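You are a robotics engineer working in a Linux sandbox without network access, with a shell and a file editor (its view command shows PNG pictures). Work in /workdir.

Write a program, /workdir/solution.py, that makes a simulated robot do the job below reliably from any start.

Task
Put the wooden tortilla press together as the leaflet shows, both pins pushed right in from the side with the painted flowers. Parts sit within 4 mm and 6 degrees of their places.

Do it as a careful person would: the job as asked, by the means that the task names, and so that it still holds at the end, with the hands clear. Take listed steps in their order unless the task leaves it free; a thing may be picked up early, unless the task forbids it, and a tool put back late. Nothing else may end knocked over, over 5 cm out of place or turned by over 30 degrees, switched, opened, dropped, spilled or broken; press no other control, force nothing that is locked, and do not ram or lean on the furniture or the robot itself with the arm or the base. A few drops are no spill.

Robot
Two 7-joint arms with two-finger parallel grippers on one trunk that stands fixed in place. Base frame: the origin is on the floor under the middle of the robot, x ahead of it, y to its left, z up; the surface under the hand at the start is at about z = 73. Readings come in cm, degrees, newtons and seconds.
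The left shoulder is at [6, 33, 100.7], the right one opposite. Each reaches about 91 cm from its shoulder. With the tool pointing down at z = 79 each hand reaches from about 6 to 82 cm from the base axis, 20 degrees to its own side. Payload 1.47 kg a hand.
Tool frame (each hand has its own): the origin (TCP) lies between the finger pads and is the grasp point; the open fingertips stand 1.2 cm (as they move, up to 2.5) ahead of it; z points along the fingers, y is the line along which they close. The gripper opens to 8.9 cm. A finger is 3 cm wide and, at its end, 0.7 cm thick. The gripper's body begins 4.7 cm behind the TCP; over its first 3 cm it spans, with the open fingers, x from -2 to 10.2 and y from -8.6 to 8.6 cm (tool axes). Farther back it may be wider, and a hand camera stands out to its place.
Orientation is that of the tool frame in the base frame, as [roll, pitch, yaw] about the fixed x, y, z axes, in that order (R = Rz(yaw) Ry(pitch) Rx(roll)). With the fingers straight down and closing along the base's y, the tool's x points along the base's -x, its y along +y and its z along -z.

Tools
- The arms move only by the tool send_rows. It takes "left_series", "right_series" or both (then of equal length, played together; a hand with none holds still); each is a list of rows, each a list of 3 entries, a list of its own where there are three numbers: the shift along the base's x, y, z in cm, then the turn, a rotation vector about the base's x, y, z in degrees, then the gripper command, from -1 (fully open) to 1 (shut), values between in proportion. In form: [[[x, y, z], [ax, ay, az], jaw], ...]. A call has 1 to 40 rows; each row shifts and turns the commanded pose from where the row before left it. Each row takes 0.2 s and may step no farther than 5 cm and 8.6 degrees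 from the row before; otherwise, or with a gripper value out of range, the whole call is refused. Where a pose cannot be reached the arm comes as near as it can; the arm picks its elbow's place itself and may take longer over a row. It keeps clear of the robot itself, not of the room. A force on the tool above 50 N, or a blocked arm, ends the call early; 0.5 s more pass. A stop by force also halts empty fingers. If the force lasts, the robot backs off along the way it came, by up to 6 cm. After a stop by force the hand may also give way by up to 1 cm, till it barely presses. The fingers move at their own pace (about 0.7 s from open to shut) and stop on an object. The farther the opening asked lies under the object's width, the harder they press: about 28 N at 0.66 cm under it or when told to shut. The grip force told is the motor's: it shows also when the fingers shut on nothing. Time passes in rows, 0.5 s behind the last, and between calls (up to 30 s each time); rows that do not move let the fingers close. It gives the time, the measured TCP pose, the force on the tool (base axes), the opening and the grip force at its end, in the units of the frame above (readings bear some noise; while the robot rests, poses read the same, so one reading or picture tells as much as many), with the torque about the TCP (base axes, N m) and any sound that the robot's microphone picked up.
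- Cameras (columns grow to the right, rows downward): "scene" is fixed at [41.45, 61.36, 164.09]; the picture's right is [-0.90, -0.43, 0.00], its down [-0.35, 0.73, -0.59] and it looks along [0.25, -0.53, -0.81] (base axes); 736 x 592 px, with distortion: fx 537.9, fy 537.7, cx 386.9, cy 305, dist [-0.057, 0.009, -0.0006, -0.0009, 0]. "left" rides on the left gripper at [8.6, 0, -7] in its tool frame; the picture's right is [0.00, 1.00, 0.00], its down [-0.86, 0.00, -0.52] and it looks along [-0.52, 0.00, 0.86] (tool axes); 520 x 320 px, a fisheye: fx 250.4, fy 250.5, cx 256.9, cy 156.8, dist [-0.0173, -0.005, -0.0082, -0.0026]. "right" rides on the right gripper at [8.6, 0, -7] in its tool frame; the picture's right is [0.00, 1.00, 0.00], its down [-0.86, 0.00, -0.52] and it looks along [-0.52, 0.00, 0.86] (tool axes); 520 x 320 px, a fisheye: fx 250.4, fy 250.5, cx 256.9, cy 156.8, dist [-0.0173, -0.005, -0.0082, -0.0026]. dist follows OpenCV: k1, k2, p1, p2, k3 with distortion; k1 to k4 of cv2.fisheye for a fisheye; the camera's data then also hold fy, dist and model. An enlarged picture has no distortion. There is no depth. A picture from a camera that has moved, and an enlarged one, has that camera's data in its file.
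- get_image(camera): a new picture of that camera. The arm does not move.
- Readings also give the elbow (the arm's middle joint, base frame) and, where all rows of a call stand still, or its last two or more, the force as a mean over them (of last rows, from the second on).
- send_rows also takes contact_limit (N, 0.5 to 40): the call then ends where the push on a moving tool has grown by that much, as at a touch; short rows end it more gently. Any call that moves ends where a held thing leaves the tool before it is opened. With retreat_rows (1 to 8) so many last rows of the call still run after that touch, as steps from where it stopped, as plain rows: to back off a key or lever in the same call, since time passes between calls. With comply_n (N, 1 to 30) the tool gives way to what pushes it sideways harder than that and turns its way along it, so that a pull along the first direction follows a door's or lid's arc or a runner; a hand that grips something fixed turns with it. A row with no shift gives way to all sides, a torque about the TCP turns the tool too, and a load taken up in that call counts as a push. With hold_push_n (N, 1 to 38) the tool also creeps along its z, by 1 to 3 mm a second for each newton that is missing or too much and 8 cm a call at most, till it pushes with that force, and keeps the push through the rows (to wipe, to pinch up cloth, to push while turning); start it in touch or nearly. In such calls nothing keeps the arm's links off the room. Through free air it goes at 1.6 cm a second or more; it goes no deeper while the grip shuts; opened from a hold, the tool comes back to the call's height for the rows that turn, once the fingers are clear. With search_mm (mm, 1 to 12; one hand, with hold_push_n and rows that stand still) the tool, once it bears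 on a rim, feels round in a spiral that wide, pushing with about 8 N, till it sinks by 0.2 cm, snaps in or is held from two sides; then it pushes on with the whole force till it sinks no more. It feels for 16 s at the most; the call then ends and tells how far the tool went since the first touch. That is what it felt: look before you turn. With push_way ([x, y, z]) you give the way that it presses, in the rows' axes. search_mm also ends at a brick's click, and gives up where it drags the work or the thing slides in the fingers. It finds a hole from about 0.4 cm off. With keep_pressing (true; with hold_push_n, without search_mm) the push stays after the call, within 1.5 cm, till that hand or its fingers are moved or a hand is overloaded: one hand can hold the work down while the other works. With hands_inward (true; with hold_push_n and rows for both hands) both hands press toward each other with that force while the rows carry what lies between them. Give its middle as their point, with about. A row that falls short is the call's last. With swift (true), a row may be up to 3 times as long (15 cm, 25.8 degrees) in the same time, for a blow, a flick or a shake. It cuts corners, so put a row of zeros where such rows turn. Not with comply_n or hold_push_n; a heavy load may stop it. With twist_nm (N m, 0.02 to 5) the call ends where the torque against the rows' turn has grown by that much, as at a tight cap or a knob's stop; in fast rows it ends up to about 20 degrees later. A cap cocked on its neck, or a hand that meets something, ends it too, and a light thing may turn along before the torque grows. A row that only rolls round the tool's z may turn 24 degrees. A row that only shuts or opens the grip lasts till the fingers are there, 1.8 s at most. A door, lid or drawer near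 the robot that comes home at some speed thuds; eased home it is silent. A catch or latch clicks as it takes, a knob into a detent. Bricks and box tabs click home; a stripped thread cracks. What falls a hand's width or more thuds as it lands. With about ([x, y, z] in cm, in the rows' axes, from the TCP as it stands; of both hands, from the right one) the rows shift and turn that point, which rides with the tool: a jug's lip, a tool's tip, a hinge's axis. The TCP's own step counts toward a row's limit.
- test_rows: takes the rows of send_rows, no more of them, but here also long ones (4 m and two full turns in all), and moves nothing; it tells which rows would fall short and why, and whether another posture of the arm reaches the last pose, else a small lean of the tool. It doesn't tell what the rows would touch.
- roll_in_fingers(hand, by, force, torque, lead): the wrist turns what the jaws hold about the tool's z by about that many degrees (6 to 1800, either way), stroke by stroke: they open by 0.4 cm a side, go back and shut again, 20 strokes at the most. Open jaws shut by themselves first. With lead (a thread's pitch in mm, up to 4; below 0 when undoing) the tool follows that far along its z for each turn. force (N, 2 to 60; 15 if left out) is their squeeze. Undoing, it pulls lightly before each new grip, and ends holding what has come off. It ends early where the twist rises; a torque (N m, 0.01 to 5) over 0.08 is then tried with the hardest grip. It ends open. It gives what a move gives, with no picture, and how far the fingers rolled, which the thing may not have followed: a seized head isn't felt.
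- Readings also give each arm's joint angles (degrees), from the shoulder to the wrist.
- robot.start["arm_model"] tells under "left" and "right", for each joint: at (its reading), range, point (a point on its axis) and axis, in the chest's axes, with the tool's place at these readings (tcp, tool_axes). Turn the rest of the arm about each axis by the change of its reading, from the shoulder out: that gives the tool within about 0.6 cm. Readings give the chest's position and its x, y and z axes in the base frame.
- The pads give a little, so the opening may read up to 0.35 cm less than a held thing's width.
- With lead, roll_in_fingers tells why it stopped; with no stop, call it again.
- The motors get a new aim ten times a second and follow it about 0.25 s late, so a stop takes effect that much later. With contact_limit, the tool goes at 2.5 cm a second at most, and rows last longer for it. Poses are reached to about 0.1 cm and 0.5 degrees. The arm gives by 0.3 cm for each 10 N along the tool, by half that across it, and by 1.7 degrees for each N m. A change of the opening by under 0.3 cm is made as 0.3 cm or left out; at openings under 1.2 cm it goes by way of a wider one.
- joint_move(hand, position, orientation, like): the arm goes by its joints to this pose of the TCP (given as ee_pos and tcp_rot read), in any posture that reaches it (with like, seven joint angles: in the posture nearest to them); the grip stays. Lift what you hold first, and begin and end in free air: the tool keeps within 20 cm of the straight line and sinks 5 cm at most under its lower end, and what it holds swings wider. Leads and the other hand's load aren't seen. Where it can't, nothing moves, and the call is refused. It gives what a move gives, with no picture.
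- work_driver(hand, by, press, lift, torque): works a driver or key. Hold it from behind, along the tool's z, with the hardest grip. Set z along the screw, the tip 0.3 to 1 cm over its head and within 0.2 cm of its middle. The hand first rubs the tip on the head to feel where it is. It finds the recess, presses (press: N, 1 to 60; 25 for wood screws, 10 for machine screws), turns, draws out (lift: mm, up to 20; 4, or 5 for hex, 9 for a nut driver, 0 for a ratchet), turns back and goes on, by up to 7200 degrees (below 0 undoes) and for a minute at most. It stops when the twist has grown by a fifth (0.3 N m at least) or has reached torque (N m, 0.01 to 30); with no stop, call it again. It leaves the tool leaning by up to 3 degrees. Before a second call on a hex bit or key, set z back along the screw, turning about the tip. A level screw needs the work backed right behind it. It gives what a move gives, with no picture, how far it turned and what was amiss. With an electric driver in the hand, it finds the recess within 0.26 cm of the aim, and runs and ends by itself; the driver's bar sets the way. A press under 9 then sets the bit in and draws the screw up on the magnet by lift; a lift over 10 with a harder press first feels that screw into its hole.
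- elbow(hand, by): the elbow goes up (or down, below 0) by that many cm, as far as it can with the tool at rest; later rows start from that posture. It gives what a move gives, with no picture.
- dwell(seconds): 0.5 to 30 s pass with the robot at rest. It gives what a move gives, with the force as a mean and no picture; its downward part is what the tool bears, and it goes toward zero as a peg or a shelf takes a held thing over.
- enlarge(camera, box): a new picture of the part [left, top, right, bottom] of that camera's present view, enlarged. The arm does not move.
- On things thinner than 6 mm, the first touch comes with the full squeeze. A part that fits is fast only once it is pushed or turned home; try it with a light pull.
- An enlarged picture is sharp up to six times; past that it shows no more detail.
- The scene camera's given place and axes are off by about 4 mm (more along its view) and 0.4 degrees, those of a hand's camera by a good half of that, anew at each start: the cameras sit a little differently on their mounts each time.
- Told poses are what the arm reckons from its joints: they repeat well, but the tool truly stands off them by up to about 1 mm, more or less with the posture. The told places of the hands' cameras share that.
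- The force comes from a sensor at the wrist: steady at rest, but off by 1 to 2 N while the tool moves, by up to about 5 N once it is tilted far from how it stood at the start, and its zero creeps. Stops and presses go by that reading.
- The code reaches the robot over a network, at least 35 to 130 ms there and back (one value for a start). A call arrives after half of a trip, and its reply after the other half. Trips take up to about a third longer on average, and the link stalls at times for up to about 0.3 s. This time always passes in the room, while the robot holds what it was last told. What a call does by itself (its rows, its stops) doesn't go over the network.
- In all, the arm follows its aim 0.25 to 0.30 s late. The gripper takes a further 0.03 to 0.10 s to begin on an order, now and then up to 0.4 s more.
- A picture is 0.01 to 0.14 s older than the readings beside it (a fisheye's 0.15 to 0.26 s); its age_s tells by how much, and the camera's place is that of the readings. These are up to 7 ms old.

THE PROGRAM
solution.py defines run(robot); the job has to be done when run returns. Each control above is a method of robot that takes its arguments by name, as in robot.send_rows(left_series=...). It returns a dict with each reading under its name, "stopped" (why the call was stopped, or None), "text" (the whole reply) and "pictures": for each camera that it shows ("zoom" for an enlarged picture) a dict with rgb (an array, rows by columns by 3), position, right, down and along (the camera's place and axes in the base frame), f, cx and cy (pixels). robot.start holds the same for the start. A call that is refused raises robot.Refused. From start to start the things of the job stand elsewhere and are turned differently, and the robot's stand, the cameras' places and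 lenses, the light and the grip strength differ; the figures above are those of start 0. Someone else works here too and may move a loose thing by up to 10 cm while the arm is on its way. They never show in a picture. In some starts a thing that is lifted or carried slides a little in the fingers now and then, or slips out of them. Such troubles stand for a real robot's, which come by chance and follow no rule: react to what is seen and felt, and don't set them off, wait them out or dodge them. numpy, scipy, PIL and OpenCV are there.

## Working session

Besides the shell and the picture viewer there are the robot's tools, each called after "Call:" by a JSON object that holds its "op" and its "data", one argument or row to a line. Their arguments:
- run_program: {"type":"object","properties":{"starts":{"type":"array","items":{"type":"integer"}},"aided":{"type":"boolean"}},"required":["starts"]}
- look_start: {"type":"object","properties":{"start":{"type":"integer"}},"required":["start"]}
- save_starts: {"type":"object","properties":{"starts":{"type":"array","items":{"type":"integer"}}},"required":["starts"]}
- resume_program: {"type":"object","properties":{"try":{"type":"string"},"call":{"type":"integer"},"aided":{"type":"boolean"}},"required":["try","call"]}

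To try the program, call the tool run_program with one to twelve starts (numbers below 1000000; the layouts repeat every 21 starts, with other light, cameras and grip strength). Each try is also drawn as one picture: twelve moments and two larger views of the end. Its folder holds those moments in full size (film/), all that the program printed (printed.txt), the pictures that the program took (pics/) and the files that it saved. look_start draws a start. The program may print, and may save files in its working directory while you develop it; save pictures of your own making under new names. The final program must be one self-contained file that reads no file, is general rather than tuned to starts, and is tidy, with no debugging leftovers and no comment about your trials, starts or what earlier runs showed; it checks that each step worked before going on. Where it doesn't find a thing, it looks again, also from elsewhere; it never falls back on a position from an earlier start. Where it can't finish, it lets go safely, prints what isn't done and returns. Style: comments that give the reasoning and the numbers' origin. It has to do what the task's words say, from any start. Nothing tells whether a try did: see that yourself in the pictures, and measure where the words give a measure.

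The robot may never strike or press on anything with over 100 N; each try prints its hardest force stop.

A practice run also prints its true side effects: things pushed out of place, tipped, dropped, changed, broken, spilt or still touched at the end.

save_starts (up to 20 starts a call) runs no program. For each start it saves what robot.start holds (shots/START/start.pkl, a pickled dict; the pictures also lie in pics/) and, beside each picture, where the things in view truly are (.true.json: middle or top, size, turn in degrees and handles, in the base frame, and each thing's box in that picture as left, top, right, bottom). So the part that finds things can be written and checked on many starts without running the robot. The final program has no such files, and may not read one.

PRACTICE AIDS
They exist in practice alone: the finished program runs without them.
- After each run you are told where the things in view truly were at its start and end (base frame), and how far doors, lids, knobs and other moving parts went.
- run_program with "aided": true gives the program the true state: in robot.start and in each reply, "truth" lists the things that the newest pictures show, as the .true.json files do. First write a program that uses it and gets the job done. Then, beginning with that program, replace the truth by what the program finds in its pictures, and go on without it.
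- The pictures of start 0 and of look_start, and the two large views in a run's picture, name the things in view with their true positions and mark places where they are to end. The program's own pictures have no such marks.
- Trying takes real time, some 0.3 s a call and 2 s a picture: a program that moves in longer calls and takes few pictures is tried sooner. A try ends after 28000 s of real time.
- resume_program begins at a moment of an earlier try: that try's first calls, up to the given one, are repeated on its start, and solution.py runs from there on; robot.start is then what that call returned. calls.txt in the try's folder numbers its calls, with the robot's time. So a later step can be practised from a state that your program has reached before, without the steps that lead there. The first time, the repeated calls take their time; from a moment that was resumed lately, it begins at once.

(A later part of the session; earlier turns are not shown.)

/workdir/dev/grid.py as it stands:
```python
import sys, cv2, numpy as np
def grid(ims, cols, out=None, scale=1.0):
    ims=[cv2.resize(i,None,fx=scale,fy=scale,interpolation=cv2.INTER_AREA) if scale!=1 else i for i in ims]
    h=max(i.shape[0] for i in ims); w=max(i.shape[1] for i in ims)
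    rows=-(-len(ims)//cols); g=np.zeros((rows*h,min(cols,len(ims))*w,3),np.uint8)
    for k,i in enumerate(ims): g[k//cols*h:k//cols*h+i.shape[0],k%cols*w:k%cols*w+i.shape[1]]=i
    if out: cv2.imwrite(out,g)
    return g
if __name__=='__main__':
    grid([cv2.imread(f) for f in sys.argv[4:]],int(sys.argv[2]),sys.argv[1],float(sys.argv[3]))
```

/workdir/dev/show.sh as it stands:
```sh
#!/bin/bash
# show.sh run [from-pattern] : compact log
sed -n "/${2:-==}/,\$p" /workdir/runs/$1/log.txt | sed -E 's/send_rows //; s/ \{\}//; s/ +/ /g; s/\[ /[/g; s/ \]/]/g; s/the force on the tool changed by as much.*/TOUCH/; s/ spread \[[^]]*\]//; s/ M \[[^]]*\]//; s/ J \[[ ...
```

Call:
{"op": "run_program", "data": {
  "starts": [3,5],
  "aided": true
}}

```text
start 3: the program ran to its end; ended at 227 s after 141 calls; force stops 0; side effects: wood press pin1 is still touched; picture: runs/014_start3/film.png
truly, at the start (base frame, cm): short post middle [65.2, -18.0, 77.6], turned -172.0 degrees; short post middle [72.2, -35.3, 77.6], turned -37.0 degrees; tall post middle [65.7, -33.7, 79.0], turned -112.0 degrees; tall post middle [71.1, -19.7, 79.0], turned -14.0 degrees; wooden press plate middle [65.9, 26.3, 76.3], turned 0.0 degrees; wooden press lever middle [41.4, -1.9, 74.3], turned 99.0 degrees; press pin middle [54.1, -20.3, 75.6], turned -90.0 degrees; press pin middle [54.1, -27.3, 75.6], turned -90.0 degrees; wooden press base middle [65.7, -0.2, 75.6], turned -90.0 degrees; press board middle [63.7, -0.2, 74.3], turned -90.0 degrees
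truly, at the end (base frame, cm): short post middle [68.3, 11.0, 78.6], turned -90.0 degrees; short post middle [63.2, 11.1, 78.5], turned 90.0 degrees; tall post middle [65.7, -33.7, 79.0], turned -112.0 degrees; tall post middle [71.1, -19.7, 79.0], turned -14.0 degrees; wooden press plate middle [65.8, 2.1, 79.7], turned -91.0 degrees; wooden press lever middle [41.4, -1.9, 74.3], turned 99.0 degrees; press pin middle [65.2, 11.1, 80.7], turned -90.0 degrees; press pin middle [54.1, -27.3, 75.6], turned -90.0 degrees; wooden press base middle [65.7, -0.2, 75.6], turned -90.0 degrees; press board middle [63.7, -0.2, 74.3], turned -90.0 degrees; tortilla press leaflet middle [92.0, -0.2, 86.3], turned -90.0 degrees
truly, parts that move: pink gift box right inner wall turns from 90 (shut) to 0 (open) degrees: 0 at the start, 0 to 0 on the way, 0 at the end; pink gift box right wall top turns from 90 (shut) to 0 (open) degrees: 0 at the start, 0 to 0 on the way, 0 at the end
EXC Trouble("the plate's pin stopped 0.89 short")

start 5: the program ran to its end; ended at 227 s after 138 calls; force stops 0; side effects: wood press pin1 is still touched; picture: runs/014_start5/film.png
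truly, at the start (base frame, cm): short post middle [67.7, -20.2, 77.6], turned -90.0 degrees; short post middle [70.1, -32.4, 77.6], turned -89.0 degrees; tall post middle [76.6, -32.6, 79.0], turned -130.0 degrees; tall post middle [77.8, -13.7, 79.0], turned -128.0 degrees; wooden press plate middle [65.9, 26.3, 76.3], turned 0.0 degrees; wooden press lever middle [42.8, 4.1, 75.0], turned 128.0 degrees; press pin middle [54.1, -20.3, 75.6], turned -90.0 degrees; press pin middle [54.1, -27.3, 75.6], turned -90.0 degrees; wooden press base middle [65.7, -0.2, 75.6], turned -90.0 degrees; press board middle [63.7, -0.2, 74.3], turned -90.0 degrees
truly, at the end (base frame, cm): short post middle [68.3, 11.0, 78.6], turned 90.0 degrees; short post middle [63.3, 11.1, 78.5], turned 90.0 degrees; tall post middle [76.6, -32.6, 79.0], turned -130.0 degrees; tall post middle [77.8, -13.7, 79.0], turned -128.0 degrees; wooden press plate middle [65.8, 2.0, 79.7], turned -91.0 degrees; wooden press lever middle [42.8, 4.1, 75.0], turned 128.0 degrees; press pin middle [65.3, 11.0, 80.7], turned -90.0 degrees; press pin middle [54.1, -27.3, 75.6], turned -90.0 degrees; wooden press base middle [65.7, -0.2, 75.6], turned -90.0 degrees; press board middle [63.7, -0.2, 74.3], turned -90.0 degrees; tortilla press leaflet middle [92.0, -0.2, 86.3], turned -90.0 degrees
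truly, parts that move: pink gift box right inner wall turns from 90 (shut) to 0 (open) degrees: 0 at the start, 0 to 0 on the way, 0 at the end; pink gift box right wall top turns from 90 (shut) to 0 (open) degrees: 0 at the start, 0 to 0 on the way, 0 at the end
EXC Trouble("the plate's pin stopped 0.72 short")
```

```bash
cd /workdir && for r in 014_start3 014_start5; do dev/show.sh $r | grep -v '^ *File\|^ *[~^]\|confirm' | awk '/meas|==|picked|STOP|Trouble|limit.: 8|test_rows|Error|cpu/' | cut -c1-220; echo; done
```

```text
== far short post: short post right cost 2.4 w3.0 from [65.31 -18.13 79.78] to [68.37 11. 80.68] final tilt 30
 picked slip [0.13 0.09 -0.09 0.73 -0.02 -0.07]
 meas d002 sup 0.64/63 base 0.76 slip [1.12 0.01 2.58 -0.35 3.65 0.13] off [0.17 0.47 2.68 -3.74 1.05 0.37]
 meas d003 sup 0.93/65 base 0.84 slip [1.23 0.01 2.84 -0.62 4.57 0.22] off [-0.08 0.02 2.78 -1.22 0.37 0.04]
 meas d004 sup 0.96/65 base 0.87 slip [1.22 -0.01 2.86 -0.7 4.46 0.13] off [0.04 0.01 3.13 0.07 -0.1 0.13]
 #44 t93 r n33 {'contact_limit': 8} at [67.1 11.09 86.73] F [0.3 -0.4 0.2] w 3.0 
 #45 t95 r n9 {'contact_limit': 8} at [67.03 11.07 84.74] F [0.4 -0.7 3.5] w 3.0 
 meas d005 sup 0.97/44 base 0.84 slip [1.24 0.03 2.81 -0.97 4.18 0.03] off [0.02 -0.01 0.04 0.47 0.1 0.11]
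 meas d006 sup 0.97/46 base 0.88 off [-0. -0.02 0.04 0.23 0.13 -0.46]
== near short post: short post right cost 1.1 w1.8 from [72.16 -35.47 79.78] to [63.23 11.07 80.67] final tilt 20
 picked slip [0.06 0.05 -0.15 0.43 0.37 0.05]
 meas d008 sup 0.92/36 base 0.86 slip [0.27 -0.07 0.09 0.45 -3.22 0.25] off [-0.19 0.13 5.21 0.37 3.73 0.3] [0.02 0.01 0.05]
 meas d009 sup 0.90/40 base 0.85 slip [0.3 -0.09 0.09 0.33 -3.36 0.51] off [-0.02 0.05 3.06 -0.08 -0.13 -0.47] [0.02 0.01 0.05]
 #73 t132 r n33 {'contact_limit': 8} at [63.16 10.84 84.06] F [1.4 -0.3 0.6] w 1.81 
 #74 t135 r n9 {'contact_limit': 8} at [63.2 10.82 82.03] F [-1.3 -2.3 4.4] w 1.81 
 meas d010 sup 0.96/22 base 0.82 slip [0.52 -0.09 0.71 0.51 -4.21 0.47] off [0.03 0.04 -0.63 -0. 1.12 0.03] [0.02 0.02 0.04]
 meas d011 sup 0.99/38 base 0.86 off [-0.02 -0.01 0.06 -0.07 -0.19 0.73] [0.03 0.02 0.06]
== plate: plate left cost 0.7 w3.0 from [57.07 26.29 77.28] to [65.75 11.07 80.65] final tilt 0
 picked slip [0.01 -0.01 0.06 0.29 0.24 0.05]
 meas d013 sup 0.72/146 base 0.61 slip [-0.01 -0.1 -0.02 -0.16 -0.39 0.06] off [-0.04 0.13 5.94 0.4 -0.6 0.12] [-0.01 0.01 -0.03] [-0.05 -0.05 0.07]
 meas d014 sup 0.75/181 base 0.71 slip [-0.03 -0.1 0.01 -0.02 -0.23 0.09] off [0.03 0.07 3.54 0.18 0.23 -0.46] [0.02 -0.04 0.16] [-0.06 -0.06 0.03]
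 meas d015 sup 0.77/177 base 0.74 slip [-0. -0.12 -0.01 -0.07 -0.42 0.1] off [-0.01 -0.05 3.63 -0.29 -0.25 0.03] [0.02 -0.04 0.17] [-0.05 -0.05 0.08]
 #110 t189 l n14 {'contact_limit': 8} at [65.78 2.46 82.15] F [-0.8 0.6 0.6] w 3.0 
 meas d016 sup 0.68/200 base 0.69 slip [0.02 -0.15 0. -0.07 -0.5 0.15] off [0.01 0.01 -0.01 0.14 -0.17 -0.07] [0.05 -0.04 0.15] [-0.02 -0.02 0.11]
 meas d017 sup 0.73/217 base 0.77 off [-0.01 -0.06 0.02 0.06 -0.04 -0.08] [0.03 -0.01 0.18] [-0.04 -0.04 0.09]
== plate's pin: pin left cost 1.1 w2.3 from [51.17 -20.37 75.58] to [62.24 10.95 80.68] final tilt 15
 picked slip [0.26 -0.04 -0.21 0.09 -2.17 0.11]
 meas d019 sup 0.87/11 base 0.61 slip [0.16 -0.01 -0.66 0.05 4.79 0.14] off [0. -10.39 3.15 -7.23 0.36 0.27] [-0.09 0. 0.07] [-0.12 0. 0.06] [-0. -0.04 0.06]
 meas d020 sup 0.80/12 base 0.48 slip [0.12 0. -0.65 0.02 4.65 0.1] off [-0. -8.33 0.02 0.38 -0.17 -0.02] [-0.01 0.01 -0.17] [-0.03 -0.04 0.06] [0.01 -0.06 0.06]
 #138 t227 l n30 {'contact_limit': 8} at [59.61 11.06 81.83] F [-1.4 0.2 2.4] w 2.19 STOP stopped in row 29 (left hand): TOUCH
 meas d021 sup 0.75/11 base 0.60 slip [0.23 -0. -0.62 -0. 2.95 0.05] off [0.11 -0.84 0.51 1.75 -0.2 0.1] [0.03 0.11 0.11] [0.08 -0.05 0.3] [0.2 -0. 0.36]
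 raise Trouble(f"the {step.text} stopped {left:.2f} short")
<run_path>.Trouble: the plate's pin stopped 0.89 short
cpu 10.777857096

== far short post: short post right cost 2.2 w1.8 from [67.73 -20.31 79.83] to [68.32 11. 80.73] final tilt 30
 picked slip [0. 0.03 -0.05 0.3 -0.19 -0.07]
 meas d002 sup 0.93/43 base 0.85 slip [-0.09 -0.11 0.2 0.04 -0.23 -0.44] off [-0.16 0.2 5.29 -0.08 -0.01 0.52]
 meas d003 sup 0.94/42 base 0.83 slip [-0.14 -0.13 0.18 0.03 -0.41 -0.43] off [-0.04 -0.02 3.1 -0.1 0.07 0.02]
 #38 t90 r n33 {'contact_limit': 8} at [68.21 10.24 84.01] F [-0.3 0.4 -0.1] w 1.79 
 #39 t93 r n9 {'contact_limit': 8} at [68.26 10.22 81.77] F [-0.3 0.1 1.6] w 1.79 
 meas d004 sup 0.91/23 base 0.81 slip [-0.12 -0.13 0.24 0.28 0.1 0.24] off [-0.02 0.05 -0.12 -0.27 -0.28 -0.59]
 meas d005 sup 0.98/40 base 0.83 off [-0.01 0.04 0.05 -0.05 0.03 -0.19]
== near short post: short post right cost 1.5 w1.8 from [70.07 -32.55 79.83] to [63.32 11.04 80.7] final tilt 20
 picked slip [0.08 0.04 -0.12 0.58 -0.69 -0.12]
 meas d007 sup 0.92/41 base 0.82 slip [-0. -0.11 -0.1 0.69 -1.1 0.1] off [-0.05 0.18 5.43 0.16 0.44 0.2] [-0.02 0.01 0.05]
 meas d008 sup 0.92/41 base 0.80 slip [-0.01 -0.14 -0.06 0.8 -0.92 0.35] off [-0.11 0.01 3.06 -0.26 -0.21 -0.54] [-0.01 0.02 0.06]
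 meas d009 sup 0.90/41 base 0.82 slip [0.07 -0.12 -0.08 0.71 -1.15 0.44] off [0.04 0.02 3.15 0.35 0.01 -0.15] [-0.02 0.01 0.05]
 meas d010 sup 0.90/41 base 0.79 slip [0.06 -0.13 -0.1 0.68 -1.2 0.39] off [0.03 -0.02 3.04 -0.02 0.38 0.33] [-0.02 0.01 0.05]
 #74 t136 r n33 {'contact_limit': 8} at [63.22 10.45 84.32] F [0.5 0. -0.2] w 1.79 
 #75 t139 r n9 {'contact_limit': 8} at [63.21 10.48 82.35] F [-0.6 -2.6 2.9] w 1.79 
 meas d011 sup 0.95/23 base 0.78 slip [0.14 -0.11 0.55 1.24 0.1 0.14] off [-0.07 -0.02 -0.57 0.48 -1.43 -0.22] [-0.02 0.02 0.03]
 meas d012 sup 0.97/38 base 0.81 off [0. -0.04 0.05 -0.03 -0.19 0.37] [-0.02 0. 0.05]
== plate: plate left cost 0.7 w3.0 from [57.03 26.3 77.33] to [65.84 11.03 80.8] final tilt 0
 picked slip [0.27 0. 0.01 0.45 -0.07 -0.01]
 meas d014 sup 0.68/148 base 0.54 slip [0.2 -0.12 0.03 0.25 -0.07 0.13] off [0.14 0.06 6.11 0.09 -0.14 -0.71] [-0.05 0.02 0.03] [-0.05 -0.06 0.03]
 meas d015 sup 0.69/187 base 0.65 slip [0.18 -0.12 0.02 0.2 -0.22 0.13] off [-0.01 -0.11 3.53 0.08 0.03 0.3] [-0.03 -0.03 0.14] [-0.04 -0.06 0.07]
 #107 t189 l n14 {'contact_limit': 8} at [65.76 2.2 82.2] F [-0.5 -0.7 0.2] w 3.01 
 meas d016 sup 0.71/203 base 0.73 slip [0.25 -0.12 -0.02 0.09 -0.47 0.07] off [0.08 0.06 0. 0.01 -0.15 -0.16] [-0.01 -0.01 0.11] [-0.01 -0.04 0.08]
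 meas d017 sup 0.70/220 base 0.71 off [-0.01 -0.04 0.02 -0.02 -0.01 -0.17] [-0.04 0.02 0.04] [-0.04 -0.06 0.05]
== plate's pin: pin left cost 1.1 w2.3 from [51.14 -20.34 75.63] to [62.17 10.96 80.74] final tilt 15
 picked slip [0.31 -0.03 -0.43 -0.12 -0.84 -0.58]
 meas d019 sup 0.86/11 base 0.64 slip [0.37 -0.04 -0.54 -0.24 -0.36 -0.93] off [0.04 -10.3 3.1 -0.83 -0.06 0.12] [-0.11 -0. 0.08] [-0.1 -0.03 0.07] [0.01 -0.04 0.07]
 meas d020 sup 0.92/11 base 0.54 slip [0.32 -0.02 -0.53 -0.24 -0.4 -0.88] off [0.05 -8.51 0.03 -0. -0.15 0.3] [-0. -0.03 0.05] [0.02 -0.1 0.05] [0.09 -0.09 0.05]
 #135 t227 l n30 {'contact_limit': 8} at [59.74 11.09 82.11] F [-1.7 -0.2 1.8] w 2.24 STOP stopped in row 28 (left hand): TOUCH
 meas d021 sup 0.75/11 base 0.58 slip [0.44 -0.03 -0.49 -0.21 -1.82 -0.83] off [0.05 -0.6 0.27 1.31 -0.18 0.2] [0.08 0.12 0.16] [0.02 0.03 0.07] [0.12 0.16 0.08]
 raise Trouble(f"the {step.text} stopped {left:.2f} short")
<run_path>.Trouble: the plate's pin stopped 0.72 short
cpu 10.964774138
```

```bash
cd /workdir && python3 dev/grid.py dev/g.png 1 1 runs/014_start5/d019_meas.jpg runs/014_start5/d020_meas.jpg runs/014_start5/d021_meas.jpg
```

```text
(no output)
```

View /workdir/dev/g.png

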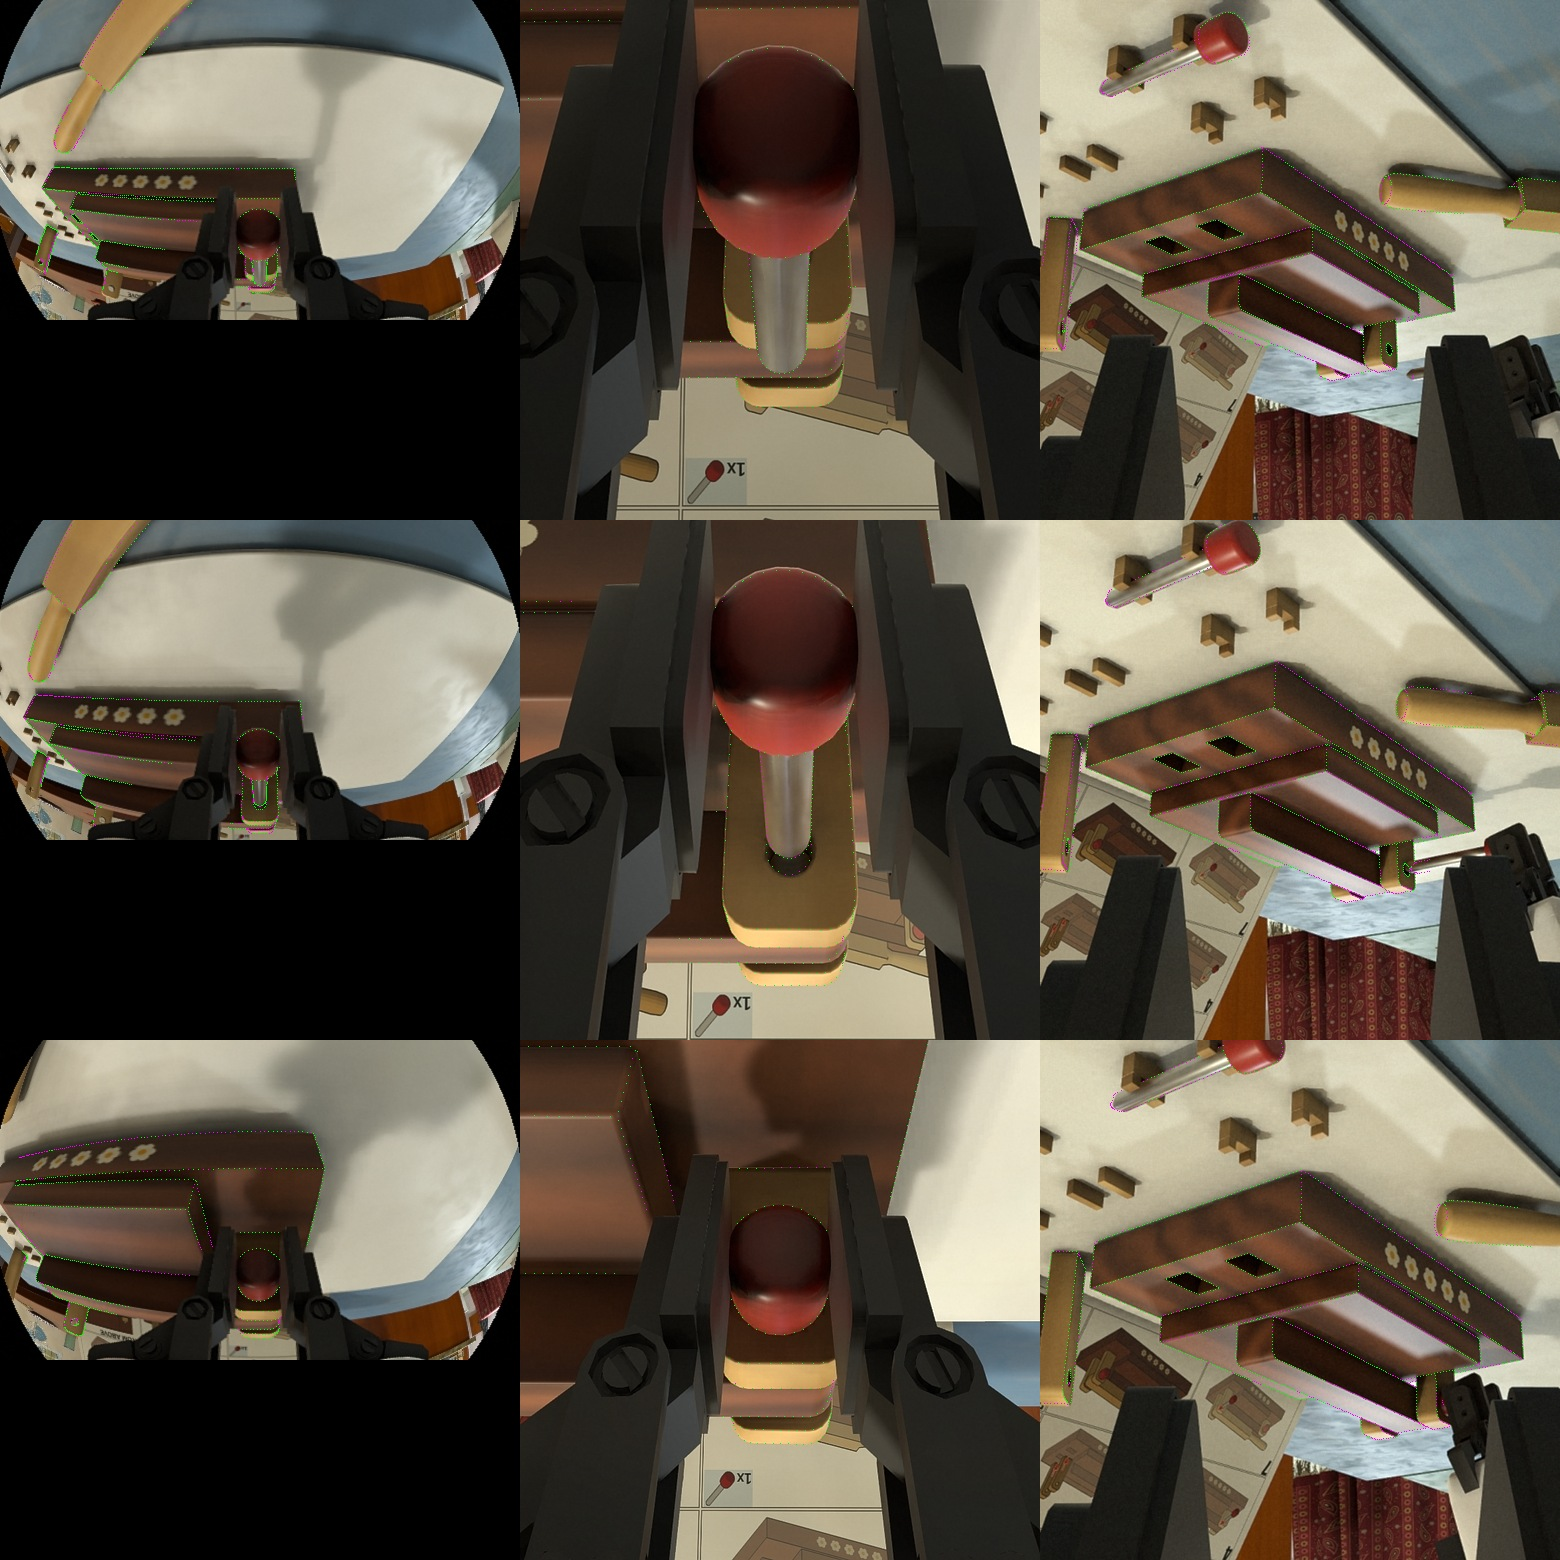

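```bash
cd /workdir; wc -l dev/src/*.py; cat dev/src/10_geom.py dev/src/20_models.py
```

```text
  225 dev/src/10_geom.py
  115 dev/src/20_models.py
  259 dev/src/30_vision.py
  203 dev/src/40_robot.py
  116 dev/src/45_parts.py
   91 dev/src/50_find.py
  210 dev/src/60_bench.py
  125 dev/src/65_plan.py
  152 dev/src/70_job.py
 1496 total
import copy
import functools
import itertools

import cv2
import numpy as np
from scipy.spatial import ConvexHull
from scipy.spatial.transform import Rotation

# --------------------------------------------------------------------------
# Poses: 4 x 4 matrices, cm and degrees
# --------------------------------------------------------------------------

X, Y, Z = np.eye(3)
SAME = np.eye(4)


def pose(at=(0, 0, 0), turn=(0, 0, 0)):
    """A pose from a position and a rotation vector or matrix."""
    T = SAME.copy()
    turn = np.asarray(turn, float)
    T[:3, :3] = turn if turn.ndim == 2 else cv2.Rodrigues(np.radians(turn))[0]
    T[:3, 3] = at
    return T


def turned(axis, angle):
    return pose(turn=np.asarray(axis) * angle)


def shifted(T, by):
    return pose(by) @ T


def inv(T):
    return pose(-T[:3, :3].T @ T[:3, 3], T[:3, :3].T)


def apply(T, points):
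    return np.asarray(points) @ T[:3, :3].T + T[:3, 3]


def rotvec(T):
    return Rotation.from_matrix(T[:3, :3]).as_rotvec(degrees=True)


def unit(v):
    v = np.asarray(v, float)
    return v / np.maximum(np.linalg.norm(v, axis=-1, keepdims=True), 1e-9)


def heading(v):
    return np.degrees(np.arctan2(v[1], v[0]))


def wrap(angle):
    return (angle + 180) % 360 - 180


def angle_between(a, b):
    return np.degrees(np.arccos(np.clip(unit(a) @ unit(b), -1, 1)))


def gap(A, B, point=(0, 0, 0)):
    """How far two poses of one thing differ: (cm at its point, degrees)."""
    return np.linalg.norm(apply(A, point) - apply(B, point)), np.linalg.norm(rotvec(inv(A) @ B))


# --------------------------------------------------------------------------
# Shapes: convex pieces (what hides and what collides) and edges (what is seen)
# --------------------------------------------------------------------------

class Shape:
    """Each edge is kept with the normals of its two faces; from these a view
    tells whether it is an outline, a visible crease, or not to be seen."""

    def __init__(self, material=None):
        self.material = self.current = material
        self.pieces, self.hulls, self.lines, self.line_materials = [], [], [], []

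    def made_of(self, material):
        """Sets the material of what is added from here on."""
        self.current = material
        return self

    def solid(self, points):
        hull = ConvexHull(points)
        middle = (hull.min_bound + hull.max_bound) / 2
        self.pieces.append((np.unique(hull.equations.round(5), axis=0), middle,
                            np.linalg.norm(hull.points - middle, axis=1).max()))
        self.hulls.append(hull)
        return self

    def prism(self, profile, y0, y1, frame=SAME, seen=True):
        """A convex (x, z) profile, listed anticlockwise, drawn out along y."""
        a = np.array([[x, y0, z] for x, z in profile], float)
        b = a + [0, y1 - y0, 0]
        side = unit(np.cross(Y, np.roll(a, -1, 0) - a))
        for i in range(len(a) * seen):
            for p, q, m, n in ((a[i - 1], a[i], side[i - 1], -Y), (b[i - 1], b[i], side[i - 1], Y),
                               (a[i], b[i], side[i - 1], side[i])):
                self.line(p, q, m, n, frame)
        return self.solid(apply(frame, np.vstack([a, b])))

    def box(self, xs, ys, zs, frame=SAME, seen=True):
        return self.prism(rounded(xs, zs), *ys, frame, seen)

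    def lathe(self, profile, frame=SAME, sides=32):
        """A (y, radius) profile turned about y."""
        angles = np.arange(sides) * 2 * np.pi / sides
        spokes = np.c_[np.cos(angles), 0 * angles, np.sin(angles)]
        rings = [y * Y + r * spokes for y, r in profile]
        faces = [np.tile(-Y, (sides, 1))]
        for a, b in zip(rings, rings[1:]):
            faces.append(unit(np.cross(b - a, np.roll(a + b, -1, 0) - a - b)))
        faces.append(np.tile(Y, (sides, 1)))
        for k, ring in enumerate(rings):
            for i in range(sides):
                self.line(ring[i - 1], ring[i], faces[k][i - 1], faces[k + 1][i - 1], frame)
                if k:
                    self.line(rings[k - 1][i], ring[i], faces[k][i - 1], faces[k][i], frame)
        return self.solid(apply(frame, np.vstack([ring[::4] for ring in rings])))

    def rim(self, points, normal):
        """The rim of a hole in a face; it shows as long as the face does."""
        for p, q in zip(points, np.roll(points, -1, 0)):
            self.line(p, q, normal, 0 * normal)
        return self

    def bore(self, radius, half_length):
        """The rims of a hole along y through the origin."""
        angles = np.arange(20) * np.pi / 10
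        for side in (-1, 1):
            self.rim(np.c_[radius * np.cos(angles), 0 * angles + side * half_length,
                           radius * np.sin(angles)], side * Y)
        return self

    def line(self, p, q, m, n, frame=SAME):
        self.lines.append([apply(frame, p), apply(frame, q), frame[:3, :3] @ m, frame[:3, :3] @ n])
        self.line_materials.append(self.current)

    def done(self, spacing=0.25):
        """Spreads sample points along the edges."""
        self.corners = np.vstack([hull.points for hull in self.hulls])
        self.middle = (self.corners.min(0) + self.corners.max(0)) / 2
        self.radius = np.linalg.norm(self.corners - self.middle, axis=1).max()
        lines = np.array(self.lines).reshape(-1, 4, 3)
        length = np.linalg.norm(lines[:, 1] - lines[:, 0], axis=1)
        count = np.ceil(length / spacing).astype(int)
        self.index = np.repeat(np.arange(len(lines)), count)
        self.share = np.concatenate([(np.arange(n) + 0.5) / n for n in count] + [[]])
        p, q, self.face_a, self.face_b = lines[self.index].transpose(1, 0, 2)
        self.points = p + (q - p) * self.share[:, None]
        self.tangent = unit(q - p)
        self.step = (length / np.maximum(count, 1))[self.index]
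        self.materials = np.array(self.line_materials)[self.index]
        return self

    def skin(self):
        """Points on the pieces' faces, about 0.6 cm apart, for collision checks."""
        points = []
        for hull in self.hulls:
            for a, b, c in hull.points[hull.simplices]:
                n = int(max(np.linalg.norm([a - b, b - c, c - a], axis=1)) / 0.4) + 1
                i, j = np.triu_indices(n + 1)
                points.append(a + np.outer(i / n, b - a) + np.outer(1 - j / n, c - a))
        points = np.vstack([self.corners] + points)
        return points[np.unique(np.round(points / 0.6), axis=0, return_index=True)[1]]

    def template(self):
        """Points inside the shape, and points just round it."""
        points = np.random.default_rng(0).uniform(self.corners.min(0) - 1.5, self.corners.max(0) + 1.5, (6000, 3))
        distance = self.distances(points)
        return points[distance < -0.3][:150], points[(distance > 0.5) & (distance < 1.4)][:200]

    def hides(self, eye, points, margin=0.0):
        """Which sight lines from the eye to the points run through the shape."""
        hidden = np.zeros(len(points), bool)
        sight = points - eye
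        far = np.maximum(np.einsum("ij,ij->i", sight, sight), 1e-9)

        def passing(middle, radius):
            toward = sight @ (middle - eye)
            along = (toward / far).clip(0, 1)
            miss = along * (along * far - 2 * toward) + (middle - eye) @ (middle - eye)
            return (miss < (radius + 2 * abs(margin)) ** 2).nonzero()[0]

        for planes, middle, radius in self.pieces if len(passing(self.middle, self.radius)) else ():
            near = passing(middle, radius)
            if len(near):
                height = planes[:, :3] @ eye + planes[:, 3] - margin
                rate = planes[:, :3] @ sight[near].T
                rate[np.abs(rate) < 1e-9] = 1e-9
                cut = -height[:, None] / rate
                hidden[near] |= np.where(rate < 0, cut, 0).max(0, initial=0) < np.where(rate > 0, cut, 1).min(0, initial=1)
        return hidden

    def distances(self, points, enough=3.0):
        """The points' distances from the shape (below 0 inside), never overstated."""
        least = np.full(len(points), float(enough))
        for planes, middle, radius in self.pieces:
            near = (np.einsum("ij,ij->i", points - middle, points - middle) < (radius + enough) ** 2).nonzero()[0]
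            least[near] = np.minimum(least[near], (planes[:, :3] @ points[near].T + planes[:, 3:]).max(0))
        return least


def rounded(xs, zs, radii=(0, 0, 0, 0)):
    """A rectangle's profile; the corners' radii run anticlockwise from low x, low z."""
    profile = []
    for k, (i, j) in enumerate(((0, 0), (1, 0), (1, 1), (0, 1))):
        r = radii[k]
        x, z = xs[i] + r * (1 - 2 * i), zs[j] + r * (1 - 2 * j)
        for a in np.radians(180 + 90 * k + np.linspace(0, 90, 6 if r else 1)):
            profile.append((x + r * np.cos(a), z + r * np.sin(a)))
    return profile


def clearances(shape, T, bodies):
    """The shape's distance from each of the bodies, as far as it's under 2.5 cm."""
    middle = apply(T, shape.middle)
    return [body.distances(apply(inv(U) @ T, shape.skin), 2.5).min()
            if body.distances(apply(inv(U), [middle]), shape.radius + 3)[0] < shape.radius + 2.5 else 2.5
            for body, U in bodies]


# --------------------------------------------------------------------------
# The kit. Press frame: origin in the middle of the base's top, x from the
# short posts to the tall ones, y away from the flowers (the way the pins go
# in), z up. A part's origin is the middle of its hole, a pin's is under its
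# head, so that in the finished press all frames are parallel. The sizes are
# the product's own, measured in close-up pictures.
# --------------------------------------------------------------------------

PALE, DARK, RED, STEEL, WHITE, BLACK = range(6)
HINGE_X, POST_Y = 11.3, 2.5          # the mortises' middles
MORTISE_DEPTH = 2.5
PLATE_HINGE_Z, LEVER_HINGE_Z = 3.4, 6.1
POST_FACE_Y = POST_Y + 0.9           # a pin's head ends against this face
POST_TOP = 1.6                       # above the hole
HEAD_LENGTH, SHAFT_LENGTH = 1.85, 7.95
BOARD_Z, TABLE_Z = -3.4, -4.3


def make_post(length):
    # The edges are eased, so that the post looks 0.2 mm smaller on each side
    # than its 3 x 1.8 cm, and the last 2.2 mm of the foot are chamfered.
    foot = POST_TOP - length
    post = Shape(PALE).prism(rounded((-1.478, 1.478), (foot + 0.22, POST_TOP), (0, 0, 0.66, 0.66)),
                             -0.88, 0.88)
    post.box((-1.3, 1.3), (-0.7, 0.7), (foot, foot + 0.3), seen=False)
    return post.bore(0.54, 0.88).done()


def make_base():
    base = Shape(DARK).box((-14.5, 14.5), (-8.6, 8.6), (BOARD_Z, 0))
    rim = np.array([[-1, -1, 0], [1, -1, 0], [1, 1, 0], [-1, 1, 0]]) * [1.543, 0.962, 0]
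    for x in (-HINGE_X, HINGE_X):
        for y in (-POST_Y, POST_Y):
            base.rim(rim + [x, y, 0], Z)
    return base.done()


def make_fittings():
    """The cleats and the pins' rests on the board."""
    fittings = Shape(PALE)
    for x in (20.15, 26.25):
        for y in (0.7, 3.3, 8.2, 10.8):
            fittings.box((x - 1.25, x + 1.25), (y - 0.3, y + 0.3), (BOARD_Z, BOARD_Z + 0.8), seen=False)
    for x in (20.1, 27.1):
        for y in (-13.3, -8.5):
            fittings.box((x - 1.2, x + 1.2), (y - 0.42, y + 0.42), (BOARD_Z, BOARD_Z + 1.7), seen=False)
    return fittings.done()


BASE = make_base()
FITTINGS = make_fittings()
BOARD = Shape(WHITE).box((-37, 37), (-20, 16), (TABLE_Z, BOARD_Z)).done()
TABLE = Shape().box((-60, 60), (-45, 37), (TABLE_Z - 4, TABLE_Z), seen=False).done()
LEAFLET = Shape().box((-21.2, 21.2), (0, 12), (0, 29.9), seen=False).done()      # with its stand
LEAFLET_PLACE = pose((0, 17.3, TABLE_Z), -X * 25)
SHORT_POST, TALL_POST = make_post(7.5), make_post(10.2)
PLATE = (Shape(DARK).box((3.12, 19.42), (-8.16, 8.16), (-3.4, -1.4))
         .prism(rounded((-1.5, 19.2), (-1.4, 1.4), (0.7, 0, 0.7, 0.7)), -1.487, 1.487)
         .bore(0.56, 1.487).done())
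LEVER = (Shape(PALE).prism(rounded((-18.3, 1.39), (-1.29, 1.29), (0, 0.7, 0.7, 0)), -1.49, 1.49)
         .lathe([(18.3, 1.23), (19.6, 0.96), (22.3, 1.12), (25.8, 1.24), (27.7, 1.2), (28.25, 0.98)],
                turned(Z, 90))
         .bore(0.56, 1.49).done())
HEAD_PROFILE = [(-HEAD_LENGTH, 0.85), (0.1 - HEAD_LENGTH, 1.02), (0.35 - HEAD_LENGTH, 1.15), (-0.6, 1.15), (0, 1.05)]
PIN_HEAD = Shape(RED).lathe(HEAD_PROFILE).done()
PIN = (Shape(RED).lathe(HEAD_PROFILE)
       .made_of(STEEL).lathe([(0, 0.48), (SHAFT_LENGTH - 0.5, 0.48), (SHAFT_LENGTH, 0.16)]).done())


# --------------------------------------------------------------------------
# The hand, in its tool frame
# --------------------------------------------------------------------------

FULL_OPENING = 8.89


def fingertip(opening):
    """How far the tips stand ahead of the TCP. Each finger swings on a 5.5 cm
    link, which takes it from 1.2 cm when open to 2.5 cm when nearly shut."""
    return np.sqrt(5.5 ** 2 - (opening / 2 - 0.9) ** 2) - 3.0


def pad_edges(opening):
    """The two edges of each pad that the hand's own camera sees against the room.
    The pad lies 1 mm inside the finger's sides and 2.6 mm inside its tip."""
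    pads, end = Shape(BLACK), fingertip(opening) - 0.26
    for side in (-1, 1):
        y = side * opening / 2
        pads.line((-1.2, y, end), (1.3, y, end), -side * Y, Z)
        pads.line((-1.4, y, end - 0.2), (-1.4, y, end - 3), -side * Y, -X)
    return pads.box((-1.4, 1.4), (-opening / 2, opening / 2), (end - 3.4, end), seen=False).done()


@functools.lru_cache(maxsize=None)
def hand_shape(opening, with_camera=True):
    hand, tip, pad = Shape(), fingertip(opening), opening / 2

    def both_sides(*slices):
        for side in (-1, 1):
            hand.solid([(x * half_width, side * y, z) for half_width, y, z in slices for x in (-1, 1)])

    both_sides((1.5, pad, tip), (1.5, pad + 0.7, tip), (1.5, pad, tip - 4), (1.5, pad + 0.7, tip - 4))
    both_sides((0.9, pad + 0.3, tip - 1.1), (0.9, pad + 1.35, tip - 1.1), (1.0, pad + 0.3, tip - 5.3),
               (1.0, pad + 1.6, tip - 3.9))
    both_sides((1.6, pad + 0.3, tip - 4.1), (1.6, pad + 1.8, tip - 3.9), (1.6, pad + 3.6, tip - 5.5),
               (1.6, pad + 4.1, tip - 6.6), (1.6, 4.6, -9.5), (1.6, 1.3, -7.5))
    hand.solid([(x * half_width, y * half_span, z) for x in (-1, 1) for y in (-1, 1)
                for half_width, half_span, z in ((2, 3.2, -4.7), (2.4, 5.0, -8), (3.8, 4.6, -11), (3.8, 3.8, -15))])
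    if with_camera:
        hand.box((6.8, 10.8), (-1.9, 1.9), (-9.8, -5.2), seen=False)     # the camera,
        hand.box((2.0, 8.0), (-1.0, 1.0), (-10.5, -7.6), seen=False)     # its bracket
        hand.box((-4.6, 4.6), (-4.6, 4.6), (-30, -15), seen=False)       # and the wrist
    return hand.done()
```

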